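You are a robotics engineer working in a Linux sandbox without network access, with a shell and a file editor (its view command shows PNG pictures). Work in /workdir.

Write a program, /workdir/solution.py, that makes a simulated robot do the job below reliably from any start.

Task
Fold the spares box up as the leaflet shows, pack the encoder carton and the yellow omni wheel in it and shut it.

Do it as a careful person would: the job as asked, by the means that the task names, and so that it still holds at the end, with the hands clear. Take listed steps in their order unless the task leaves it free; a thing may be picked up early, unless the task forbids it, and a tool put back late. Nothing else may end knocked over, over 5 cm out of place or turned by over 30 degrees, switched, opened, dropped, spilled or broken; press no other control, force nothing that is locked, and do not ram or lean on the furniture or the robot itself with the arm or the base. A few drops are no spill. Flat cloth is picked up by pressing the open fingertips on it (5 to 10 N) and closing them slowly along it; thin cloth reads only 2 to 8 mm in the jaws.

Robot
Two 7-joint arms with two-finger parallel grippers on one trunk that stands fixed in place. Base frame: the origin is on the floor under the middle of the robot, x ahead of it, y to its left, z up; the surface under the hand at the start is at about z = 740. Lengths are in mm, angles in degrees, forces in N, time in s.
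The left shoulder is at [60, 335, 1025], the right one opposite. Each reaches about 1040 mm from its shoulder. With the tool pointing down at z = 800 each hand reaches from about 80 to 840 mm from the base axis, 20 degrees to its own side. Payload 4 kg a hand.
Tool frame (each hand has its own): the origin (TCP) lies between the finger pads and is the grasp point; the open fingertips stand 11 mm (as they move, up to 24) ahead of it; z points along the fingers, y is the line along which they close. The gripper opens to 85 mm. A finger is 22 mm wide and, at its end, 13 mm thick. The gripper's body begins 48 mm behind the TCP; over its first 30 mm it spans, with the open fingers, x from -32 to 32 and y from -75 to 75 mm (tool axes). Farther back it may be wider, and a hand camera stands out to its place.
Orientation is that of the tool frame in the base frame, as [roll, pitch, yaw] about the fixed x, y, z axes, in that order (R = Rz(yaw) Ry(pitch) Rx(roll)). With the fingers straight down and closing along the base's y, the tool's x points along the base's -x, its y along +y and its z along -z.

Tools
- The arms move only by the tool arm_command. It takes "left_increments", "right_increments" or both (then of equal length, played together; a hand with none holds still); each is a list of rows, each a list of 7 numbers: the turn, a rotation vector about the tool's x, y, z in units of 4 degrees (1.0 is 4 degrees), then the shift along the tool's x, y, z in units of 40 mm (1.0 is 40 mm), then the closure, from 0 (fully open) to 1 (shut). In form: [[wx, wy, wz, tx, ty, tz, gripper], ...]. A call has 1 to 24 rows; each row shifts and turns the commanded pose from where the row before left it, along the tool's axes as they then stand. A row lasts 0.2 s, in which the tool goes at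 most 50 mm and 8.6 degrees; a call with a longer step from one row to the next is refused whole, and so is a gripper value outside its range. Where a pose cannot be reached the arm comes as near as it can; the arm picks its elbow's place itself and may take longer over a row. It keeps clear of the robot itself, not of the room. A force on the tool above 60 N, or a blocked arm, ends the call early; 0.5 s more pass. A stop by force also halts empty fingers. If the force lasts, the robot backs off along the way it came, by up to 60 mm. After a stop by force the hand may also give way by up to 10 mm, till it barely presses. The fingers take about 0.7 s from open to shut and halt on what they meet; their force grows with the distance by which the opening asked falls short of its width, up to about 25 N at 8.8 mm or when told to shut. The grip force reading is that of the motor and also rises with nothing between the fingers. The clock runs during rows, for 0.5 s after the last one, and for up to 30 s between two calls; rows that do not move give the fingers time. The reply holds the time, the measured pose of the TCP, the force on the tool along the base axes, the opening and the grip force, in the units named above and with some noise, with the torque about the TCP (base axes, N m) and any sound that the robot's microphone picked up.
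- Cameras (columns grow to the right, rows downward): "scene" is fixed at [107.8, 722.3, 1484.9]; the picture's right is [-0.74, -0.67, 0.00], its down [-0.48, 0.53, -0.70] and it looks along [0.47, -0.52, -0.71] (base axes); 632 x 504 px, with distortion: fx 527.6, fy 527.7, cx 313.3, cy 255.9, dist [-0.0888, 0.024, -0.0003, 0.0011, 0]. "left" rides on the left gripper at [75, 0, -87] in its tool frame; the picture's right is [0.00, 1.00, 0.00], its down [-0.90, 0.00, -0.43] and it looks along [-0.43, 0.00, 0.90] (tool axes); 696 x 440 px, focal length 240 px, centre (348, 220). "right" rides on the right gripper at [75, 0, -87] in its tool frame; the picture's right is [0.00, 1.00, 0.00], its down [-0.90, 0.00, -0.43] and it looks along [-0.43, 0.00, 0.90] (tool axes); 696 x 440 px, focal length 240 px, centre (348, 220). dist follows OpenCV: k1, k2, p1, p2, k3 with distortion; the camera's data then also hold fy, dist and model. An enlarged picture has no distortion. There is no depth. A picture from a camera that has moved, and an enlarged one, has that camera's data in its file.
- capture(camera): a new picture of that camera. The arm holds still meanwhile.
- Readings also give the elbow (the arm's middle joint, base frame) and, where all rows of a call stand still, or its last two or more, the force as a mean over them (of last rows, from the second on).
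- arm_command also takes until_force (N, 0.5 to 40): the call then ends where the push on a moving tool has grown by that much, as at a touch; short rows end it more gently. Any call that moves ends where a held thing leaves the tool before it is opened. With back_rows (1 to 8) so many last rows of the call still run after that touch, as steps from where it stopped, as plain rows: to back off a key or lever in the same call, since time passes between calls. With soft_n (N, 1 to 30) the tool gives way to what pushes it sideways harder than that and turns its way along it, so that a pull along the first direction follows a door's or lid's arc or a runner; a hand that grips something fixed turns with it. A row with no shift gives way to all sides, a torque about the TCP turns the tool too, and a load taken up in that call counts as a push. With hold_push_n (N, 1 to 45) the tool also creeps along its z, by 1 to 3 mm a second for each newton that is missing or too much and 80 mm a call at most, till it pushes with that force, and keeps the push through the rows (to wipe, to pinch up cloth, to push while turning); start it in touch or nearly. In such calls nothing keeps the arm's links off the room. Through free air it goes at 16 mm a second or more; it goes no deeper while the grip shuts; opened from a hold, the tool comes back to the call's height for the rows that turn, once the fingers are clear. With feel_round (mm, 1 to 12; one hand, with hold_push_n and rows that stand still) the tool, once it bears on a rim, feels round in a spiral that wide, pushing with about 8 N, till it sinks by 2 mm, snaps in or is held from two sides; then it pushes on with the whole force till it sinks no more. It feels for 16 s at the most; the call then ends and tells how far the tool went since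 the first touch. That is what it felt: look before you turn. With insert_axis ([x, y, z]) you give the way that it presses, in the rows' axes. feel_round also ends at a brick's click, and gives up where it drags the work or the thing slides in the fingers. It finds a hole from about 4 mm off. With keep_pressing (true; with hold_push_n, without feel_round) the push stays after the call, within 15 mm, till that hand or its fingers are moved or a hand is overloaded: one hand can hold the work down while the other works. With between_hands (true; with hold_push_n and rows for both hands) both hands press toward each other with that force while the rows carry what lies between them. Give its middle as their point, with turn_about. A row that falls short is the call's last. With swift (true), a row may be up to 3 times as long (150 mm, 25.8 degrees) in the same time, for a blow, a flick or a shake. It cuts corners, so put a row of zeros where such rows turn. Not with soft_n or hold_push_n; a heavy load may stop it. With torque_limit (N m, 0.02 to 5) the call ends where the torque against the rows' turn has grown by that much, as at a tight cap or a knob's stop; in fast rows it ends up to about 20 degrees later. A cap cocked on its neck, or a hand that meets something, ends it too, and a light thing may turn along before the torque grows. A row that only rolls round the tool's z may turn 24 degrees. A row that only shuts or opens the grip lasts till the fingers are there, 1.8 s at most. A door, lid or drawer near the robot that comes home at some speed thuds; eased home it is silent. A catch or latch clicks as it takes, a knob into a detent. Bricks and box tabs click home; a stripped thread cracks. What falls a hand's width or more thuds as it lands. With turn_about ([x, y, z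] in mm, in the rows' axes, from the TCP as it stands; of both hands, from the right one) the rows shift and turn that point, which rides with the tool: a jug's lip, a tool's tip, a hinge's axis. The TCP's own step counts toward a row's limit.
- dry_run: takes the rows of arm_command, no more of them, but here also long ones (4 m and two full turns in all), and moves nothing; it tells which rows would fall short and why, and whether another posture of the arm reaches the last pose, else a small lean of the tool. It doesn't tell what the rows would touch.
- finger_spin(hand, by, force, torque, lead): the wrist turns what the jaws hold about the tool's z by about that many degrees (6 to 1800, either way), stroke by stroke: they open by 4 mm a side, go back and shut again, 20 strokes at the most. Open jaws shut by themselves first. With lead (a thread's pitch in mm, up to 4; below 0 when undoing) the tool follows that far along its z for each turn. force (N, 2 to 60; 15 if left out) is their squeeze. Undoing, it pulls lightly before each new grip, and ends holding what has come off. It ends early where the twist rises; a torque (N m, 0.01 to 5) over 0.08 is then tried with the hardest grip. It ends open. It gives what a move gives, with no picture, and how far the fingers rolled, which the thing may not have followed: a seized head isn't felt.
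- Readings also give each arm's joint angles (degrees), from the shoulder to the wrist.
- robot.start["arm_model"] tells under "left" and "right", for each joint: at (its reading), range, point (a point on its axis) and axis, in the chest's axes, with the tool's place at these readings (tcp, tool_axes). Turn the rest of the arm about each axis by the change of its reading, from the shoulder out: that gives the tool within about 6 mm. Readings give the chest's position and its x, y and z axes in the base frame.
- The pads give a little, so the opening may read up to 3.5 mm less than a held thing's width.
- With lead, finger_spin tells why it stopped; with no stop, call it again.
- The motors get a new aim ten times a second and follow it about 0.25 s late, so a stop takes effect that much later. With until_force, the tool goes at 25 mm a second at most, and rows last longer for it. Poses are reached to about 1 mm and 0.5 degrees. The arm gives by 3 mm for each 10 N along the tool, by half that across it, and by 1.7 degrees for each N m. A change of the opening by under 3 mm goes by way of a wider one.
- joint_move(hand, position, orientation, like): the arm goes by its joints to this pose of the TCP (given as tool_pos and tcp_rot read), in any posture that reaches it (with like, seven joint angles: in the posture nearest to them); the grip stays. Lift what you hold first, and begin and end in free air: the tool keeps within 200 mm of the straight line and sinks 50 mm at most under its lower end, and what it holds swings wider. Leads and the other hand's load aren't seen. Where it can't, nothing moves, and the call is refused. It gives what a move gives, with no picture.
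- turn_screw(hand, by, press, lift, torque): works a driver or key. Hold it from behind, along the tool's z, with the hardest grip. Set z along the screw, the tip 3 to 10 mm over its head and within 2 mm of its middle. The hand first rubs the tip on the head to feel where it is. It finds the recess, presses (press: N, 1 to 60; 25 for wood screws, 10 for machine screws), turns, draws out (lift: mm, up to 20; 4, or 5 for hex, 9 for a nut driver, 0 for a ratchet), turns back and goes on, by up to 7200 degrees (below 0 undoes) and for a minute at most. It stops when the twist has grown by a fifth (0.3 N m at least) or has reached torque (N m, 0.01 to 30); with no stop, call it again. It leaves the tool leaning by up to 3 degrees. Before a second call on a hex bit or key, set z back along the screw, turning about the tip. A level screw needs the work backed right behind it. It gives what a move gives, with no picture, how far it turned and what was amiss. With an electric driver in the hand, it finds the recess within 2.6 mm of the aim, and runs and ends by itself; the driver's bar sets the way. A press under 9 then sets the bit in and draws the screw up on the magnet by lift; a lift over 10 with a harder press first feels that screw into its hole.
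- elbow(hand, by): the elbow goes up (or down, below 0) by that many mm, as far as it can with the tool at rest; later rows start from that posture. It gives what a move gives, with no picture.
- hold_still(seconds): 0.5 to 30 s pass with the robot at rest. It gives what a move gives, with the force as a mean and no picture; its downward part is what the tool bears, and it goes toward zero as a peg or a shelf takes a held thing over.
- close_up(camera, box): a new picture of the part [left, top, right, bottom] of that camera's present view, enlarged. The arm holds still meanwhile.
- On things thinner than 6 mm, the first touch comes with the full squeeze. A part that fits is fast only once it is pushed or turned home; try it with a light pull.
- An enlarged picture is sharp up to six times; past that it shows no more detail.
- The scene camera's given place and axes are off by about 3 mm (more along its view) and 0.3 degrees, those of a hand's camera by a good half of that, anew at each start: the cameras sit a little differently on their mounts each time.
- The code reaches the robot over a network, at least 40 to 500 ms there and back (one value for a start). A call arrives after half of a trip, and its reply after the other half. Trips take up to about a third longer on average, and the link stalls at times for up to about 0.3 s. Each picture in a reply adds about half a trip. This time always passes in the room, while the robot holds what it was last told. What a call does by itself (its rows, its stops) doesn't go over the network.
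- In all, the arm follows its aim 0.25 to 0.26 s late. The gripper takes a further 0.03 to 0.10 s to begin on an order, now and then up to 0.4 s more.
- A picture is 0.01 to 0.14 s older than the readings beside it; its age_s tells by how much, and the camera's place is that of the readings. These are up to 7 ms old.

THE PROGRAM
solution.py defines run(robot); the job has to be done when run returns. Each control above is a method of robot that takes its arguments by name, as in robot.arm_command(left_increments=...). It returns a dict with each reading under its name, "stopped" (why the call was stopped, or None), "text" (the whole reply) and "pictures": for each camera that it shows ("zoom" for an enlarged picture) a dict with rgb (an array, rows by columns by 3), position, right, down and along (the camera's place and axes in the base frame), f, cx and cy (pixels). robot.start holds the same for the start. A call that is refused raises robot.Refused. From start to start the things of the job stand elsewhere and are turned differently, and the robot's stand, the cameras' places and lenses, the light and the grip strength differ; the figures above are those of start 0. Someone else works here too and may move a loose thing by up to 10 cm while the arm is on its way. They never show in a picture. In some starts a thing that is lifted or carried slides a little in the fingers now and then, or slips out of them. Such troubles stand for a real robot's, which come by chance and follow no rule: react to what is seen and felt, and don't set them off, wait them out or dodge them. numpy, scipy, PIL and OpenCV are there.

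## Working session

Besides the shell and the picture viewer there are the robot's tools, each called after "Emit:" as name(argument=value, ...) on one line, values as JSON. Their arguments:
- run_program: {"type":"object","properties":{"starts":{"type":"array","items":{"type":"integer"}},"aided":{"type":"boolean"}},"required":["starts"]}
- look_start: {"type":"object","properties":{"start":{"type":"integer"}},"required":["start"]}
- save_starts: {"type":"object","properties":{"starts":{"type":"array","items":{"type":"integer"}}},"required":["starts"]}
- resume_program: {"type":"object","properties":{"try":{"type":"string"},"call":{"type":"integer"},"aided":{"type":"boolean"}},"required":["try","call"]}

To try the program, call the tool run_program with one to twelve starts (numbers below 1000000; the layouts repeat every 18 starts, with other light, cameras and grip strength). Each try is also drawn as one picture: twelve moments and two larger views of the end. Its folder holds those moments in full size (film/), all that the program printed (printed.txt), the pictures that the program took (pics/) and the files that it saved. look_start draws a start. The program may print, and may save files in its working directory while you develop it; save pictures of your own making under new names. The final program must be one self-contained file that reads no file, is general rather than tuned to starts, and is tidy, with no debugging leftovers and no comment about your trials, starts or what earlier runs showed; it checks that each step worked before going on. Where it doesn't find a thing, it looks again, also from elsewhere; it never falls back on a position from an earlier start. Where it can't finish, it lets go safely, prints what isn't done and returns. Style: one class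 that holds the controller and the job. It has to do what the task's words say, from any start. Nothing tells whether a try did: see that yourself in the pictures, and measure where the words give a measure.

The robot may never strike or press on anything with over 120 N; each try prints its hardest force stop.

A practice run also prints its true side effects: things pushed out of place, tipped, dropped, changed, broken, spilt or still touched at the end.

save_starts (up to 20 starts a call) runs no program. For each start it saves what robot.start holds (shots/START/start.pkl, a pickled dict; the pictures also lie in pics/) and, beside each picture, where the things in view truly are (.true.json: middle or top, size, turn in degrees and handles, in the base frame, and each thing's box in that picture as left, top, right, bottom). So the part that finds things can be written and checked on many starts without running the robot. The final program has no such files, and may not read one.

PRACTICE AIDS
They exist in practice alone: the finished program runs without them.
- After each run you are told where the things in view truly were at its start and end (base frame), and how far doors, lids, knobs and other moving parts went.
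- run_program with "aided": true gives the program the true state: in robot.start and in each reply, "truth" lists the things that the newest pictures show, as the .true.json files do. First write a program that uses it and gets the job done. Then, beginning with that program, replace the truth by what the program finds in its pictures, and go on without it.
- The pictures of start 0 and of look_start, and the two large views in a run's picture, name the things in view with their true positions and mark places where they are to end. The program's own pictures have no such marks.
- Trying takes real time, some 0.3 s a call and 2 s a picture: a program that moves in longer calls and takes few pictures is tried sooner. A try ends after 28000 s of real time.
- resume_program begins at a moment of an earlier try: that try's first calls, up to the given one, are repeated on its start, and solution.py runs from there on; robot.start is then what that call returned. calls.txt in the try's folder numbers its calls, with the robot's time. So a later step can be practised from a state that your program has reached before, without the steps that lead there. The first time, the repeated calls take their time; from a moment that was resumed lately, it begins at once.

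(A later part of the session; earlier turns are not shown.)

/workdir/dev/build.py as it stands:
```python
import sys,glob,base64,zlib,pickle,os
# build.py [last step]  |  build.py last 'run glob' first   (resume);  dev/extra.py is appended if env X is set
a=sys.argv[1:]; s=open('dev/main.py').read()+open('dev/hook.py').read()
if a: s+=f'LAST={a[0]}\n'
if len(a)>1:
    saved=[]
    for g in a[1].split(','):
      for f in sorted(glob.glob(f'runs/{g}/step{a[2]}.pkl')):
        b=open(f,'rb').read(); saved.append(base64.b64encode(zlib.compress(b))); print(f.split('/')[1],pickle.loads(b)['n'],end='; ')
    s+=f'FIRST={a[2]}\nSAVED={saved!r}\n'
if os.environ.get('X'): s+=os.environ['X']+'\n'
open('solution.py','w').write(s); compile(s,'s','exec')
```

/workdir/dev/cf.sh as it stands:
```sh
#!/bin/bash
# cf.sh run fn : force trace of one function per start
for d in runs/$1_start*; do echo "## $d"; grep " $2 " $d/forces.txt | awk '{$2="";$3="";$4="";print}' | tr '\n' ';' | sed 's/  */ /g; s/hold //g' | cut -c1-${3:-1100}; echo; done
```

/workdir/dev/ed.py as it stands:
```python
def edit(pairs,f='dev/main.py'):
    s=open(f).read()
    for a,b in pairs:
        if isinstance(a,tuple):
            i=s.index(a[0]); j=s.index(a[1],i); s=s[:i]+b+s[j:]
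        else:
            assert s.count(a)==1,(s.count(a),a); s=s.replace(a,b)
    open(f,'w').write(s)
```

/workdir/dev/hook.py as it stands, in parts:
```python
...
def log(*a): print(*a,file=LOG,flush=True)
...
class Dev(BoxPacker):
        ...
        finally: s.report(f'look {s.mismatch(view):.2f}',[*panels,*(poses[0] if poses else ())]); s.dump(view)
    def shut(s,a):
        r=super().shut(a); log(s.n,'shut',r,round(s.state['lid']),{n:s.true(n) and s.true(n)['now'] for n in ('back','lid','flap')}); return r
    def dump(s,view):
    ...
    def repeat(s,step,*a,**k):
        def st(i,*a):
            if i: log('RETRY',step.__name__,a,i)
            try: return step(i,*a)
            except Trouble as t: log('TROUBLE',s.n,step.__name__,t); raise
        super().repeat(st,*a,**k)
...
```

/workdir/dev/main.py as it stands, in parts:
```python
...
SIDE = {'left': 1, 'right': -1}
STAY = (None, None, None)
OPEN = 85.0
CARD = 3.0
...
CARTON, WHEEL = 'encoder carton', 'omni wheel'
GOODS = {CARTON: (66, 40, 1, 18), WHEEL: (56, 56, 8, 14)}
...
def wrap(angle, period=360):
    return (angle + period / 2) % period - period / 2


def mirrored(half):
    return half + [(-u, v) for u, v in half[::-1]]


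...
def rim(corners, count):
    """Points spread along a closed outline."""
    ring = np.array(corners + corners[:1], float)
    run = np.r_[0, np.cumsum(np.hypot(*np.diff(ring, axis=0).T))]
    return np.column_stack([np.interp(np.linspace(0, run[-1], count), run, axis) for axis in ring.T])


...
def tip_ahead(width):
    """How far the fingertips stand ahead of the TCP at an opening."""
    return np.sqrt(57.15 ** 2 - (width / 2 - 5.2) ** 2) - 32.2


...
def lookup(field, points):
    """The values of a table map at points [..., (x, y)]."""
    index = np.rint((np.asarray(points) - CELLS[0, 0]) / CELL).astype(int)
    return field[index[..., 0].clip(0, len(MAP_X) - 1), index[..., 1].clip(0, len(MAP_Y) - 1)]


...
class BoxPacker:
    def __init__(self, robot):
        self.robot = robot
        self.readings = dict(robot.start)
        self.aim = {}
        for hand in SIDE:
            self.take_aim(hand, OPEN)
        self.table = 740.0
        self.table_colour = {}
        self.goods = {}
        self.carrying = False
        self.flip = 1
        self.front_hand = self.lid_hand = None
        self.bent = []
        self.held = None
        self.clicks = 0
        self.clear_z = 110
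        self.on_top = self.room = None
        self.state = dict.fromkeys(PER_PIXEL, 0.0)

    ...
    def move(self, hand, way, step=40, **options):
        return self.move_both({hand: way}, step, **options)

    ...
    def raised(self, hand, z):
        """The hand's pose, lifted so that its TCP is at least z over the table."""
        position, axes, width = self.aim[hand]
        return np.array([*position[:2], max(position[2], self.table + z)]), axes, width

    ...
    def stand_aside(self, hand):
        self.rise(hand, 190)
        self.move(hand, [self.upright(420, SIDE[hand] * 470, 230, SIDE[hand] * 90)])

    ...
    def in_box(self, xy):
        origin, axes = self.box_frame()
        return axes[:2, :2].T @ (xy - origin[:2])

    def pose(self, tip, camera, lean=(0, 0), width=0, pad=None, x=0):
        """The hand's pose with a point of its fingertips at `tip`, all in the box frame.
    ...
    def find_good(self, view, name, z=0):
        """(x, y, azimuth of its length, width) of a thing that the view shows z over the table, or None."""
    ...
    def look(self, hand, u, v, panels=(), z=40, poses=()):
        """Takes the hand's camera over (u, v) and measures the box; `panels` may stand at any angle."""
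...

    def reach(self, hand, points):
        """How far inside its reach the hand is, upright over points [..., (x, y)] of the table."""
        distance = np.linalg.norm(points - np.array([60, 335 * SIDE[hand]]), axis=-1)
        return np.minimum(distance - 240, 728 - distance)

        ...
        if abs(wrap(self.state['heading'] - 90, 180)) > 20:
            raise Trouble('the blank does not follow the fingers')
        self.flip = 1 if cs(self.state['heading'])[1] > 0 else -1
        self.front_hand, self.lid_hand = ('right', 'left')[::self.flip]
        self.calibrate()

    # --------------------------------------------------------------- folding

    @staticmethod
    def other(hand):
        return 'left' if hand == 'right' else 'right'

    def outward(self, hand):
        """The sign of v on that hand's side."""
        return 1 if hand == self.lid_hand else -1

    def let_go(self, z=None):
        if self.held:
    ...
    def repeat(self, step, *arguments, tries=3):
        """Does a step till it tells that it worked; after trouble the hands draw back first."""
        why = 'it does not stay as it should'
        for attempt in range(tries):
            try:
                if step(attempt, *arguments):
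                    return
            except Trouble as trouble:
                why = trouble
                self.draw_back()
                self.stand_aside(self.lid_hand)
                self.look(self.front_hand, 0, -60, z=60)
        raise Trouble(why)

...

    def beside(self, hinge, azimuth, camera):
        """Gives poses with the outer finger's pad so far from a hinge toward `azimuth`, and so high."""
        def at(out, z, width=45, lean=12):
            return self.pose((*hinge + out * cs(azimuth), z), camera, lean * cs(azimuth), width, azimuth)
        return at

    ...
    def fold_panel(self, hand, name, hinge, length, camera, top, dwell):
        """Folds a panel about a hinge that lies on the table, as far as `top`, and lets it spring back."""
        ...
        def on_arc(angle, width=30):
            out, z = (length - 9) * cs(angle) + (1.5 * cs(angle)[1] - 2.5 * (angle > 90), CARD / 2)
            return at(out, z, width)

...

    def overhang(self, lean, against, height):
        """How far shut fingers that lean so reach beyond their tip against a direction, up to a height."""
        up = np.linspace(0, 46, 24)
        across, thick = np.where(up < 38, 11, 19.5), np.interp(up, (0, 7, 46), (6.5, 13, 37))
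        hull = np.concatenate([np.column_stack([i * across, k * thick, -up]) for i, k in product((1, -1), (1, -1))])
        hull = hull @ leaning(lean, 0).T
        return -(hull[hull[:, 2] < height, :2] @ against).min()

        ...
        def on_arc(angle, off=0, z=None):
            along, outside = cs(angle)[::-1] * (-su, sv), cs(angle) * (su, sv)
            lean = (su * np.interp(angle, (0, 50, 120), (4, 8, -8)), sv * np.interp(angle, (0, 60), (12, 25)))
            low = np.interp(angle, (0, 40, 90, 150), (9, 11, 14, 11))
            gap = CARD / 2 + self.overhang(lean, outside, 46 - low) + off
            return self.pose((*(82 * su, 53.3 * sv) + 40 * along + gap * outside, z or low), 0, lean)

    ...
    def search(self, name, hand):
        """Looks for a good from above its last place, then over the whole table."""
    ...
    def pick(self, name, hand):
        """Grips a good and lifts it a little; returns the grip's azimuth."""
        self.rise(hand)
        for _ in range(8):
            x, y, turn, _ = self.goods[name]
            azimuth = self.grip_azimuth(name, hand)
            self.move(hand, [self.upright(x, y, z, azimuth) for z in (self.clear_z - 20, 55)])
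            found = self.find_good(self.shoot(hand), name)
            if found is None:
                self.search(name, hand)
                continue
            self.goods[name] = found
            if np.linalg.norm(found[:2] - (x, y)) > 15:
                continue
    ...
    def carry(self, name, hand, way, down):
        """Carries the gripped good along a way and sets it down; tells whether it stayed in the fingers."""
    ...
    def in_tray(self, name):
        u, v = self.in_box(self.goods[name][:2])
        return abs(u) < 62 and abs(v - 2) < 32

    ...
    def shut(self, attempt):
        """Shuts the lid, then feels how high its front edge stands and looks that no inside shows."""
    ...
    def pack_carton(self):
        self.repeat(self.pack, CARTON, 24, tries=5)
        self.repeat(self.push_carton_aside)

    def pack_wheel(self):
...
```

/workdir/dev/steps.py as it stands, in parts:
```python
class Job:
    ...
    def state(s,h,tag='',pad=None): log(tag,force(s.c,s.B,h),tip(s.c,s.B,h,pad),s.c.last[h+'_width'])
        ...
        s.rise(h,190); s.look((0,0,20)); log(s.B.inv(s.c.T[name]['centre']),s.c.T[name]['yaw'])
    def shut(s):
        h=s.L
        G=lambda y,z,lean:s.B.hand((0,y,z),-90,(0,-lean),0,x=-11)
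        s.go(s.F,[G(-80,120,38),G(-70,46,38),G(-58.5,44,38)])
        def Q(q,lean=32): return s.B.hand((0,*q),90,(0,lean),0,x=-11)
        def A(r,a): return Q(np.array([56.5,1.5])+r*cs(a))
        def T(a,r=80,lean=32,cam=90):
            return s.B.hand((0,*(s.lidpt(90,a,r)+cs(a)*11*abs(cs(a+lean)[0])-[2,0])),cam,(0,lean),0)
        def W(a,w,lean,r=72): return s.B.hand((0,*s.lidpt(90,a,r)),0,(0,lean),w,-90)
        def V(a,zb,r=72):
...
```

Emit:
run_program(starts=[10,17,35,3], aided=true)

```text
start 10: the program ran to its end; ended at 281 s after 127 calls; force stops 0; side effects: none; picture: runs/062_start10/film.png
truly, at the start (base frame, mm): spares box middle [478.0, 19.0, 741.0], turned -165.0 degrees; encoder carton middle [619.0, 439.0, 749.0], turned 108.0 degrees; spares box inside top [478.0, 17.0, 743.0], turned -165.0 degrees; yellow omni wheel middle [452.0, -339.0, 748.0], turned -55.0 degrees; spares box lid flap middle [535.0, -200.0, 741.0], turned to 0.0 degrees (shut 90.0, open 0.0); spares box lid middle [517.0, -132.0, 741.0], turned to -0.0 degrees (shut 90.0, open 0.0); spares box right lid wing middle [427.0, -158.0, 741.0], turned to 0.0 degrees (shut 90.0, open 0.0); spares box inner wall middle [444.0, 148.0, 741.0], turned to 0.0 degrees (shut 90.0, open 0.0); spares box left lid wing middle [608.0, -111.0, 741.0], turned to 0.0 degrees (shut 90.0, open 0.0); spares box wall top middle [451.0, 122.0, 741.0], turned to -0.0 degrees (shut 90.0, open 0.0); spares box back wall middle [498.0, -59.0, 741.0], turned to -0.0 degrees (shut 90.0, open 0.0); orange ball middle [630.0, -300.0, 765.0], turned 102.0 degrees; spares box left front ear middle [559.0, 125.0, 741.0], turned to -0.0 degrees (shut 90.0, open 0.0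); spares box front wall middle [458.0, 96.0, 741.0], turned to -0.0 degrees (shut 90.0, open 0.0); spares box right back ear middle [396.0, -85.0, 741.0], turned to 0.0 degrees (shut 90.0, open 0.0); ball dish middle [630.0, -300.0, 749.0], turned -81.0 degrees
truly, at the end (base frame, mm): spares box middle [504.0, 2.0, 741.0], turned -179.0 degrees; encoder carton middle [619.0, 439.0, 749.0], turned 108.0 degrees; spares box inside top [504.0, 0.0, 743.0], turned -179.0 degrees; yellow omni wheel middle [452.0, -339.0, 748.0], turned -55.0 degrees; orange ball middle [630.0, -300.0, 765.0], turned 102.0 degrees; spares box lid flap middle [510.0, -224.0, 742.0], turned to -0.0 degrees (shut 90.0, open 0.0); ball dish middle [630.0, -300.0, 749.0], turned -81.0 degrees; spares box right lid wing middle [414.0, -158.0, 742.0], turned to 0.0 degrees (shut 90.0, open 0.0); spares box lid middle [508.0, -153.0, 742.0], turned to -0.0 degrees (shut 90.0, open 0.0); spares box left lid wing middle [602.0, -154.0, 742.0], turned to -0.0 degrees (shut 90.0, open 0.0)
truly, parts that move: spares box lid flap turns from 90 (shut) to 0 (open) degrees: 0 at the start, 0 to 0 on the way, -0 at the end; spares box lid turns from 90 (shut) to 0 (open) degrees: -0 at the start, -0.2 to -0 on the way, -0 at the end; spares box right lid wing turns from 90 (shut) to 0 (open) degrees: 0 at the start, 0 to 0 on the way, 0 at the end; spares box inner wall turns from 90 (shut) to 0 (open) degrees: 0 at the start, 0 to 109.8 on the way, 97.5 at the end; spares box left lid wing turns from 90 (shut) to 0 (open) degrees: 0 at the start, 0 to 0 on the way, -0 at the end; spares box wall top turns from 90 (shut) to 0 (open) degrees: -0 at the start, -0 to 105 on the way, 81.5 at the end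; spares box back wall turns from 90 (shut) to 0 (open) degrees: -0 at the start, -0 to 3.6 on the way, 0 at the end; spares box left front ear turns from 90 (shut) to 0 (open) degrees: -0 at the start, -27.9 to 155.7 on the way, 89.6 at the end
The box is folded, packed and shut.

start 17: the program ran to its end; ended at 307 s after 127 calls; force stops 0; side effects: none; picture: runs/062_start17/film.png
truly, at the start (base frame, mm): spares box middle [351.0, -15.0, 741.0], turned -28.0 degrees; encoder carton middle [327.0, 329.0, 749.0], turned 38.0 degrees; spares box inside top [352.0, -13.0, 743.0], turned -28.0 degrees; yellow omni wheel middle [371.0, -308.0, 748.0], turned -48.0 degrees; spares box lid flap middle [456.0, 185.0, 741.0], turned to 0.0 degrees (shut 90.0, open 0.0); spares box lid middle [423.0, 123.0, 741.0], turned to -0.0 degrees (shut 90.0, open 0.0); spares box right lid wing middle [508.0, 81.0, 741.0], turned to 0.0 degrees (shut 90.0, open 0.0); orange ball middle [609.0, -373.0, 765.0], turned 87.0 degrees; spares box left lid wing middle [342.0, 169.0, 741.0], turned to 0.0 degrees (shut 90.0, open 0.0); spares box back wall middle [389.0, 56.0, 741.0], turned to -0.0 degrees (shut 90.0, open 0.0); ball dish middle [609.0, -373.0, 749.0], turned -96.0 degrees; spares box right back ear middle [481.0, 7.0, 741.0], turned to 0.0 degrees (shut 90.0, open 0.0); spares box left back ear middle [295.0, 105.0, 741.0], turned to 0.0 degrees (shut 90.0, open 0.0); spares box right front ear middle [406.0, -136.0, 741.0], turned to -0.0 degrees (shut 90.0, open 0.0); leaflet middle [767.0, 4.0, 873.0], turned -90.0 degrees; spares box right side middle [444.0, -64.0, 741.0], turned to -0.0 degrees (shut 90.0, open 0.0)
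truly, at the end (base frame, mm): spares box middle [468.0, 1.0, 741.0], turned 2.0 degrees; encoder carton middle [327.0, 329.0, 749.0], turned 38.0 degrees; spares box inside top [468.0, 3.0, 743.0], turned 2.0 degrees; yellow omni wheel middle [371.0, -308.0, 748.0], turned -48.0 degrees; orange ball middle [609.0, -373.0, 765.0], turned 87.0 degrees; ball dish middle [609.0, -373.0, 749.0], turned -96.0 degrees; spares box lid flap middle [462.0, 227.0, 742.0], turned to 0.0 degrees (shut 90.0, open 0.0); spares box lid middle [464.0, 156.0, 742.0], turned to -0.1 degrees (shut 90.0, open 0.0); spares box left lid wing middle [370.0, 156.0, 742.0], turned to 0.0 degrees (shut 90.0, open 0.0); spares box right lid wing middle [558.0, 161.0, 742.0], turned to 0.0 degrees (shut 90.0, open 0.0); duct tape middle [780.0, 450.0, 764.0], turned -90.0 degrees; sticky notes middle [790.0, -550.0, 745.0], turned -76.0 degrees
truly, parts that move: spares box lid flap turns from 90 (shut) to 0 (open) degrees: 0 at the start, 0 to 0 on the way, 0 at the end; spares box lid turns from 90 (shut) to 0 (open) degrees: -0 at the start, -0.2 to -0 on the way, -0.1 at the end; spares box right lid wing turns from 90 (shut) to 0 (open) degrees: 0 at the start, 0 to 0 on the way, 0 at the end; spares box left lid wing turns from 90 (shut) to 0 (open) degrees: 0 at the start, 0 to 0.1 on the way, 0 at the end; spares box back wall turns from 90 (shut) to 0 (open) degrees: -0 at the start, -0.1 to 3.7 on the way, 0 at the end; spares box right back ear turns from 90 (shut) to 0 (open) degrees: 0 at the start, -27.9 to 154.4 on the way, 84.3 at the end; spares box left back ear turns from 90 (shut) to 0 (open) degrees: 0 at the start, -46.7 to 155.9 on the way, 85.2 at the end; spares box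 right front ear turns from 90 (shut) to 0 (open) degrees: -0 at the start, -27.9 to 153.9 on the way, 89.6 at the end
The box is folded, packed and shut.

start 35: the program ran to its end; ended at 293 s after 125 calls; force stops 0; side effects: none; picture: runs/062_start35/film.png
truly, at the start (base frame, mm): spares box middle [351.0, -14.0, 741.0], turned -28.0 degrees; encoder carton middle [327.0, 329.0, 749.0], turned 38.0 degrees; spares box inside top [352.0, -13.0, 743.0], turned -28.0 degrees; yellow omni wheel middle [371.0, -307.0, 748.0], turned -48.0 degrees; orange ball middle [609.0, -372.0, 765.0], turned 87.0 degrees; spares box right front ear middle [406.0, -136.0, 741.0], turned to -0.0 degrees (shut 90.0, open 0.0); spares box lid flap middle [456.0, 185.0, 741.0], turned to 0.0 degrees (shut 90.0, open 0.0); spares box lid middle [423.0, 123.0, 741.0], turned to -0.0 degrees (shut 90.0, open 0.0); ball dish middle [609.0, -372.0, 749.0], turned -96.0 degrees; spares box left lid wing middle [342.0, 169.0, 741.0], turned to 0.0 degrees (shut 90.0, open 0.0); spares box right lid wing middle [508.0, 82.0, 741.0], turned to 0.0 degrees (shut 90.0, open 0.0); spares box back wall middle [388.0, 57.0, 741.0], turned to -0.0 degrees (shut 90.0, open 0.0); spares box right side middle [444.0, -63.0, 741.0], turned to -0.0 degrees (shut 90.0, open 0.0); spares box left back ear middle [295.0, 105.0, 741.0], turned to 0.0 degrees (shut 90.0, open 0.0); spares box right back ear middle [481.0, 7.0, 741.0], turned to 0.0 degrees (shut 90.0, open 0.0); spares box inner wall middle [289.0, -133.0, 741.0], turned to 0.0 degrees (shut 90.0, open 0.0)
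truly, at the end (base frame, mm): spares box middle [467.0, 0.0, 741.0], turned 1.0 degrees; encoder carton middle [327.0, 329.0, 749.0], turned 38.0 degrees; spares box inside top [467.0, 2.0, 743.0], turned 1.0 degrees; yellow omni wheel middle [371.0, -307.0, 748.0], turned -48.0 degrees; orange ball middle [609.0, -372.0, 765.0], turned 87.0 degrees; ball dish middle [609.0, -372.0, 749.0], turned -96.0 degrees; spares box lid flap middle [463.0, 226.0, 742.0], turned to 0.0 degrees (shut 90.0, open 0.0); spares box lid middle [464.0, 155.0, 742.0], turned to -0.1 degrees (shut 90.0, open 0.0); spares box left lid wing middle [370.0, 156.0, 742.0], turned to 0.0 degrees (shut 90.0, open 0.0); duct tape middle [780.0, 450.0, 764.0], turned -90.0 degrees; sticky notes middle [790.0, -550.0, 745.0], turned -76.0 degrees
truly, parts that move: spares box right front ear turns from 90 (shut) to 0 (open) degrees: -0 at the start, -27.9 to 157.3 on the way, 89.6 at the end; spares box lid flap turns from 90 (shut) to 0 (open) degrees: 0 at the start, 0 to 0 on the way, 0 at the end; spares box lid turns from 90 (shut) to 0 (open) degrees: -0 at the start, -0.2 to -0 on the way, -0.1 at the end; spares box left lid wing turns from 90 (shut) to 0 (open) degrees: 0 at the start, 0 to 0 on the way, 0 at the end; spares box right lid wing turns from 90 (shut) to 0 (open) degrees: 0 at the start, 0 to 0 on the way, 0 at the end; spares box back wall turns from 90 (shut) to 0 (open) degrees: -0 at the start, -0.1 to 3.3 on the way, 0 at the end; spares box right side turns from 90 (shut) to 0 (open) degrees: -0 at the start, -0 to 146.6 on the way, 90 at the end; spares box left back ear turns from 90 (shut) to 0 (open) degrees: 0 at the start, -50.8 to 156.1 on the way, 85.3 at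 the end
The box is folded, packed and shut.

start 3: the program ran to its end; ended at 280 s after 141 calls; force stops 0; side effects: none; picture: runs/062_start3/film.png
truly, at the start (base frame, mm): spares box middle [471.0, 153.0, 741.0], turned -179.0 degrees; encoder carton middle [464.0, 374.0, 749.0], turned -167.0 degrees; spares box inside top [471.0, 151.0, 743.0], turned -179.0 degrees; yellow omni wheel middle [336.0, -240.0, 748.0], turned 156.0 degrees; spares box inner wall middle [468.0, 287.0, 741.0], turned to 0.0 degrees (shut 90.0, open 0.0); spares box right lid wing middle [381.0, -7.0, 741.0], turned to 0.0 degrees (shut 90.0, open 0.0); spares box wall top middle [468.0, 260.0, 741.0], turned to -0.0 degrees (shut 90.0, open 0.0); leaflet middle [714.0, 240.0, 873.0], turned -85.0 degrees; spares box left front ear middle [574.0, 238.0, 741.0], turned to -0.0 degrees (shut 90.0, open 0.0); spares box front wall middle [469.0, 233.0, 741.0], turned to -0.0 degrees (shut 90.0, open 0.0); spares box right back ear middle [368.0, 71.0, 741.0], turned to 0.0 degrees (shut 90.0, open 0.0); spares box lid middle [475.0, -2.0, 741.0], turned to -0.0 degrees (shut 90.0, open 0.0); spares box lid flap middle [477.0, -73.0, 741.0], turned to 0.0 degrees (shut 90.0, open 0.0); spares box back wall middle [473.0, 73.0, 741.0], turned to -0.0 degrees (shut 90.0, open 0.0); spares box right side middle [366.0, 150.0, 741.0], turned to -0.0 degrees (shut 90.0, open 0.0); spares box right front ear middle [364.0, 233.0, 741.0], turned to -0.0 degrees (shut 90.0, open 0.0)
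truly, at the end (base frame, mm): spares box middle [439.0, 70.0, 741.0], turned 175.0 degrees; encoder carton middle [464.0, 374.0, 749.0], turned -167.0 degrees; spares box inside top [439.0, 68.0, 743.0], turned 175.0 degrees; yellow omni wheel middle [336.0, -240.0, 748.0], turned 156.0 degrees; spares box lid flap middle [421.0, -155.0, 741.0], turned to 0.0 degrees (shut 90.0, open 0.0); spares box wall top middle [443.0, 123.0, 789.0], turned to 82.8 degrees (shut 90.0, open 0.0); leaflet middle [716.0, 240.0, 873.0], turned -85.0 degrees; spares box front wall middle [444.0, 126.0, 765.0], turned to 89.4 degrees (shut 90.0, open 0.0); spares box inner wall middle [443.0, 119.0, 766.0], turned to 96.3 degrees (shut 90.0, open 0.0); orange ball middle [635.0, -145.0, 765.0], turned 105.0 degrees
truly, parts that move: spares box inner wall turns from 90 (shut) to 0 (open) degrees: 0 at the start, 0 to 108.9 on the way, 96.3 at the end; spares box right lid wing turns from 90 (shut) to 0 (open) degrees: 0 at the start, 0 to 0 on the way, 0 at the end; spares box wall top turns from 90 (shut) to 0 (open) degrees: -0 at the start, -0 to 99.2 on the way, 82.8 at the end; spares box left front ear turns from 90 (shut) to 0 (open) degrees: -0 at the start, -27.9 to 155.2 on the way, 89.6 at the end; spares box front wall turns from 90 (shut) to 0 (open) degrees: -0 at the start, -0.1 to 90.6 on the way, 89.4 at the end; spares box right back ear turns from 90 (shut) to 0 (open) degrees: 0 at the start, -52.2 to 156.4 on the way, 84.9 at the end; spares box lid turns from 90 (shut) to 0 (open) degrees: -0 at the start, -0.2 to -0 on the way, -0 at the end; spares box lid flap turns from 90 (shut) to 0 (open) degrees: 0 at the start, 0 to 0 on the way, 0 at the end
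The box is folded, packed and shut.
```

```bash
cd /workdir; python3 dev/sum.py 062; dev/cf.sh 062 close_front; grep plan runs/062_start3/log.txt
```

```text
## 062_start3 The box is folded, packed and shut.
    cal [431.6 66.3 265.5] 67s S-=90/89 S+=87/86 E+-=82/84 E--=84/86 E++=87/84 E-+=88/85 front=29/32 top=31 inner=27/3 
    TROUBLE moved leaflet 11 139 [714.0, 240.0, 873.0] [716.0, 240.0, 873.0]
   
## 062_start10 The box is folded, packed and shut.
    cal [498.3 -1.7 270.8] 63s S-=88/88 S+=86/86 E+-=83/85 E--=86/87 E++=85/84 E-+=87/85 front=27/29 top=29 inner=29/2 ERR@106[-0.4 -3.2 -0. ]
## 062_start17 The box is folded, packed and shut.
    cal [462.5  4.  90.8] 66s S-=89/88 S-=80/88 S+=87/86 E+-=84/84 E--=86/87 E++=86/84 E-+=86/85 front=0/-0 top=6/12 inner=4 
    RETRY crease_front () 1
    front=28/31 top=33 inner=26/2 ERR@104[-0.3  3.2 -0.2]
## 062_start35 The box is folded, packed and shut.
    cal [463.2  5.6 91.5] 64s S-=90/89 S-=80/89 S+=87/86 E+-=85/86 E--=86/87 E++=88/85 E-+=88/85 front=0/0 top=6/12 inner=7 
    RETRY crease_front () 1
    front=28/32 top=33 inner=29/4 ERR@104[-0.7  4.   0.2]
## runs/062_start10
107 [ 0.1 -0.8 -0.1] 38.2 33;108 [ 0.6 -2.6 1. ] 38.7 32;109 [-0.6 -1.5 2.7] 38.4 31;110 [-0.8 -1.2 6.6] 40.6 32;111 [ 0. -2.2 5. ] 36.7 32;112 [ 2.9 3. -4.8] 19.8 34;113 [ 2.7 2.3 -5.6] 11.0 33;114 [ 4.2 7.7 -10.1] 10.3 31;115 [ 0.3 -1.9 -6.8] 10.4 33;116 [-6.9 -9.6 22.2] 9.2 29;117 [-0.3 -0.4 -0.3] 30.0 32;

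## runs/062_start17
105 [ 0.5 -1. 0.6] 38.3 31;106 [ 0.8 -1.4 2.5] 38.8 30;107 [-0.8 -0.2 3. ] 38.5 30;108 [0.1 0.8 3.2] 39.9 29;109 [-1.1 0.8 0.5] 37.9 4;111 [-2.6 -3.1 0.3] 37.0 33;112 [-0.9 1.9 -0.8] 19.2 34;113 [-0.2 3.4 -3. ] 10.6 33;114 [ 1.5 9.2 -7.7] 9.7 33;115 [ 1.2 -1.7 -4.7] 9.8 33;116 [ -6.2 -10.1 22.4] 9.2 31;117 [ 0.5 -0.2 -0.9] 29.4 32;

## runs/062_start3
118 [ 0.8 -0.8 0.4] 38.3 34;119 [-0.5 -3.4 0.7] 38.3 33;120 [-0.9 -0.7 2.4] 38.3 33;121 [ 0.3 -0. 4.8] 38.6 33;122 [-0.2 0.9 1.2] 38.6 4;124 [-0.2 0. -1.3] 35.9 6;126 [-0.7 -3.5 5.3] 36.1 37;127 [ 3.1 -2. -3.8] 15.7 39;128 [ 3.8 0.4 -6.7] 9.4 38;129 [ 3.6 -2.1 -6. ] 9.4 38;130 [-4.3 -6.3 24.9] 9.4 36;131 [-0. -0.1 -0.2] 30.7 39;

## runs/062_start35
105 [-0.1 -0.4 0.5] 38.3 30;106 [ 0.2 -1.4 -1. ] 37.7 29;107 [-0.9 -1. 3. ] 37.7 30;108 [-0.2 -1.3 5.9] 38.3 30;109 [-0.2 -1.7 5.4] 36.5 30;110 [ 2.9 2.4 -3.4] 19.6 30;111 [ 2. 2.1 -3.3] 10.8 30;112 [ 2.7 6.9 -7.6] 9.6 30;113 [ 3.4 0.5 -4.8] 9.6 30;114 [-5. -7.6 23.4] 9.0 28;115 [-0.5 -0.3 0.4] 29.8 30;

10 plan [470.1 152.9 271.3] [450.  136.4 271.3] [430.  60. 265.] 5.3
21 plan [438.9  84.7 268.9] [434.5  72.4 266.9] [430.  60. 265.] 5.3
32 plan [431.9  65.2 265.2] [431.9  65.2 265.2] [431.9  65.2 265.2] 5.4
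```

```bash
cd /workdir && awk 'length>120{print FILENAME":"FNR": "length": "$0}' dev/main.py; python3 -m pyflakes dev/main.py 2>&1 | head; python3 - <<'EOF'
import ast,re
s=open('dev/main.py').read(); t=ast.parse(s)
for n in ast.walk(t):
    if isinstance(n,ast.FunctionDef):
        if len(re.findall(r'\b'+n.name+r'\b',s))<2: print('unused',n.name)
        names={x.id for x in ast.walk(n) if isinstance(x,ast.Name) and isinstance(x.ctx,ast.Load)}
        for a in n.args.args:
            if a.arg not in names: print('unused arg',n.name,a.arg)
        for x in ast.walk(n):
            if isinstance(x,ast.Name) and isinstance(x.ctx,ast.Store) and x.id not in names and x.id!='_': print('unused var',n.name,x.id)
EOF
sed -n '/def set_aside/,/def in_front/p' dev/main.py
```

```text
dev/main.py:96: 124: WORK_RIM = rim(mirrored([(25, -190), (80, -162), (150, -108), (162, -35), (150, 40), (150, 190), (62, 248), (20, 278)]), 80)
dev/main.py:848: 128:         self.move(hand, [on_arc(angle, z=z) for angle, z in ((130, 14), (110, 19), (95, 25), (82, 31), (72, 38), (70, 85))], 25)
dev/main.py:1025: 124:         return azimuths[(np.minimum(lookup(self.room, fingers).min(0), 35) - abs(azimuths - SIDE[hand] * 90) / 10).argmax()]
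dev/main.py:1128: 125:         self.move(hand, [astride(87, 15, max(self.aim[hand][2], 64)), STAY, astride(88, 70, max(self.aim[hand][2], 64))], 20)
python3.13: No module named pyflakes
unused __init__
unused arg reach self
unused arg fold_side attempt
unused arg overhang self
unused arg square_sides attempt
unused arg crease_front attempt
unused arg lock_front attempt
unused arg raise_back attempt
unused var pick turn
unused arg pack attempt
unused arg push_carton_aside attempt
    def set_aside(self, name, hand, spot):
        self.stand_aside(self.other(hand))
        azimuth = self.pick(name, hand)
        x, y = self.goods[name][:2]
        line = np.linspace((x, y), spot, 20)
        z = 20 if lookup(self.room, line).min() > 45 and (self.goods_gaps(line) < 40).sum() == 1 else 65
        size = GOODS[name][1]
        way = [self.upright(*xy, height, azimuth, size)[:2] + (0,) for xy, height in
               (((x, y), z), (spot, z), (spot, 14), (spot, 4))]
        self.carry(name, hand, way[:-1], way[-1])
        self.search(name, hand)

    def in_tray(self, name):
        u, v = self.in_box(self.goods[name][:2])
        return abs(u) < 62 and abs(v - 2) < 32

    def look_inside(self, hand, names):
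        view = self.look(hand, 0, 40 * self.outward(hand), z=0)
        for name in names:
            found = self.find_good(view, name, CARD)
            if found is None:
                self.search(name, hand)
            else:
                self.goods[name] = found

    def pack(self, attempt, name, u):
        """Brings a good into the tray at (u, 2)."""
        if name not in self.goods:
            self.search(name, self.front_hand)
        hand = 'left' if self.goods[name][1] > self.state['y'] else 'right'
        self.stand_aside(self.other(hand))
        self.pick(name, hand)
        size, over = GOODS[name][1], 150 if hand == self.lid_hand else 70
        way = [self.pose((u, 2, z), 90 * self.outward(hand), width=size)[:2] + (0,) for z in (over, 58, 20, 6.5)]
        self.carry(name, hand, [self.raised(hand, over + tip_ahead(size))] + way[:-1], way[-1])
        self.look_inside(hand, [name])
        return self.in_tray(name)

    def push_carton_aside(self, attempt):
        """Slides the carton to the far side, a finger behind it and one outside the wall, to leave room."""
        hand = min(SIDE, key=lambda hand: np.linalg.norm(self.in_box(self.aim[hand][0][:2])))
        v = np.clip(self.in_box(self.goods[CARTON][:2])[1], -12, 16)

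        def astride(u, z, width=OPEN):
            return self.pose((u, v, z), 90 * self.outward(hand), width=width, pad=0)

        self.move(hand, [astride(92, 160), astride(92, 30), astride(82.5, 30)])
        if not self.move(hand, [astride(82.5, 13)], until_force=4)['stopped']:
            self.move(hand, [astride(83.5, 13, width) for width in (80, 75, 70, 65, 60, 56, 56, 56)])
        self.move(hand, [astride(87, 15, max(self.aim[hand][2], 64)), STAY, astride(88, 70, max(self.aim[hand][2], 64))], 20)
        self.look_inside(hand, [CARTON])
        return self.in_box(self.goods[CARTON][:2])[0] > 44

    # -------------------------------------------------------------- shutting

    def in_front(self, v, z, lean=25):
```

```bash
cd /workdir && cat > /tmp/e.py <<'EOF'
import sys,re; sys.path.insert(0,'dev')
from ed import edit
edit([
("WORK_RIM = rim(mirrored([(25, -190), (80, -162), (150, -108), (162, -35), (150, 40), (150, 190), (62, 248), (20, 278)]), 80)",
 "WORK_RIM = rim(mirrored([(25, -190), (80, -162), (150, -108), (162, -35), (150, 40), (150, 190), (62, 248),\n                         (20, 278)]), 80)"),
("        self.move(hand, [on_arc(angle, z=z) for angle, z in ((130, 14), (110, 19), (95, 25), (82, 31), (72, 38), (70, 85))], 25)\n",
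 "        back = ((130, 14), (110, 19), (95, 25), (82, 31), (72, 38), (70, 85))\n        self.move(hand, [on_arc(angle, z=z) for angle, z in back], 25)\n"),
("        return azimuths[(np.minimum(lookup(self.room, fingers).min(0), 35) - abs(azimuths - SIDE[hand] * 90) / 10).argmax()]\n",
 "        space = np.minimum(lookup(self.room, fingers).min(0), 35)\n        return azimuths[(space - abs(azimuths - SIDE[hand] * 90) / 10).argmax()]\n"),
("            x, y, turn, _ = self.goods[name]\n","            x, y = self.goods[name][:2]\n"),
("    def reach(self, hand, points):","    @staticmethod\n    def reach(hand, points):"),
("    def overhang(self, lean, against, height):","    @staticmethod\n    def overhang(lean, against, height):"),
(("    def in_tray(self, name):","    # -------------------------------------------------------------- shutting"),
'''    def in_tray(self, name):
        u, v = self.in_box(self.goods[name][:2])
        return abs(u) < 62 and abs(v - 2) < 32

    def look_inside(self, hand, name):
        found = self.find_good(self.look(hand, 0, 40 * self.outward(hand), z=0), name, CARD)
        if found is None:
            self.search(name, hand)
        else:
            self.goods[name] = found

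    def pack(self, name, u):
        """Brings a good into the tray at (u, 2)."""
        if name not in self.goods:
            self.search(name, self.front_hand)
        hand = 'left' if self.goods[name][1] > self.state['y'] else 'right'
        if self.in_tray(name):
            hand = self.front_hand
        self.stand_aside(self.other(hand))
        self.pick(name, hand)
        size, over = GOODS[name][1], 150 if hand == self.lid_hand else 70
        way = [self.pose((u, 2, z), 90 * self.outward(hand), width=size)[:2] + (0,) for z in (over, 58, 20, 6.5)]
        self.carry(name, hand, [self.raised(hand, over + tip_ahead(size))] + way[:-1], way[-1])
        self.look_inside(hand, name)
        return self.in_tray(name)

    def carton_beyond(self, u):
        """Whether the carton lies in the tray, along the sides and with its middle beyond u."""
        return (CARTON in self.goods and self.in_tray(CARTON) and self.in_box(self.goods[CARTON][:2])[0] > u
                and abs(wrap(self.goods[CARTON][2] - self.state['heading'], 180)) < 30)

    def push_carton_aside(self):
        """Slides the carton to the far side, a finger behind it and one outside the wall, to leave room."""
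        hand = min(SIDE, key=lambda hand: np.linalg.norm(self.in_box(self.aim[hand][0][:2])))
        v = np.clip(self.in_box(self.goods[CARTON][:2])[1], -12, 16)

        def astride(u, z, width=OPEN):
            return self.pose((u, v, z), 90 * self.outward(hand), width=width, pad=0)

        self.move(hand, [self.raised(hand, self.clear_z), astride(92, 160), astride(92, 30), astride(82.5, 30)])
        pushed = not self.move(hand, [astride(82.5, 13)], until_force=4)['stopped']
        if pushed:
            self.move(hand, [astride(83.5, 13, width) for width in (80, 75, 70, 65, 60, 56, 56, 56)])
        width = 64 if pushed else OPEN
        self.move(hand, [astride(87, 15 if pushed else 30, width), STAY, astride(88, 70, width)], 20)
        self.look_inside(hand, CARTON)

    def place_carton(self):
        """Sets the carton down where a finger can get behind it, then slides it aside."""
        if not self.carton_beyond(18 + 8 * (self.attempt % 2)):
            self.pack(CARTON, 24)
        if self.carton_beyond(18):
            self.push_carton_aside()
        return self.carton_beyond(44)

'''),
('''        self.repeat(self.pack, CARTON, 24, tries=5)
        self.repeat(self.push_carton_aside)
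''','''        self.repeat(self.place_carton, tries=6)
'''),
('''        for attempt in range(tries):
            try:
                if step(attempt, *arguments):
''','''        for attempt in range(tries):
            self.attempt = attempt
            try:
                if step(*arguments):
'''),
("        self.clicks = 0\n","        self.attempt = 0\n        self.clicks = 0\n"),
])
s=open('dev/main.py').read()
i=s.index('    def beside(')
h,t=s[:i],s[i:]
t=t.replace('(self, attempt, ','(self, ').replace('(self, attempt)','(self)')
t=re.sub(r'\* attempt\b','* self.attempt',t)
open('dev/main.py','w').write(h+t)
edit([('''        def st(i,*a):
            if i: log('RETRY',step.__name__,a,i)
            try: return step(i,*a)
''','''        def st(*a):
            if s.attempt: log('RETRY',step.__name__,a,s.attempt)
            try: return step(*a)
'''),("    def shut(s,a):\n        r=super().shut(a);","    def shut(s):\n        r=super().shut();")],'dev/hook.py')
EOF
python3 /tmp/e.py; grep -n "attempt" dev/main.py; awk 'length>120{print FILENAME":"FNR": "length": "$0}' dev/main.py
```

```text
176:        self.attempt = 0
756:        for attempt in range(tries):
757:            self.attempt = attempt
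849:        top = 158 + 3 * self.attempt
967:        self.fold_panel(self.lid_hand, name, (77 * su, 172), 39, 90, 166 + 3 * self.attempt, 16 - 6 * su + 10 * self.attempt)
974:        self.fold_panel(self.lid_hand, 'flap', (0, 206.5), 38.5, 0, 98 + 6 * self.attempt, 0)
1147:        if not self.carton_beyond(18 + 8 * (self.attempt % 2)):
1221:            self.lower_lid(10 + 8 * self.attempt)
dev/main.py:967: 125:         self.fold_panel(self.lid_hand, name, (77 * su, 172), 39, 90, 166 + 3 * self.attempt, 16 - 6 * su + 10 * self.attempt)
```

```bash
cd /workdir && cat > /tmp/e.py <<'EOF'
import sys,re; sys.path.insert(0,'dev')
from ed import edit
edit([
("        self.fold_panel(self.lid_hand, name, (77 * su, 172), 39, 90, 166 + 3 * self.attempt, 16 - 6 * su + 10 * self.attempt)\n",
"        top, dwell = 166 + 3 * self.attempt, 16 - 6 * su + 10 * self.attempt\n        self.fold_panel(self.lid_hand, name, (77 * su, 172), 39, 90, top, dwell)\n")])
EOF
python3 /tmp/e.py; python3 dev/build.py; cp dev/main.py dev/main_063.py
```

```text
(no output)
```

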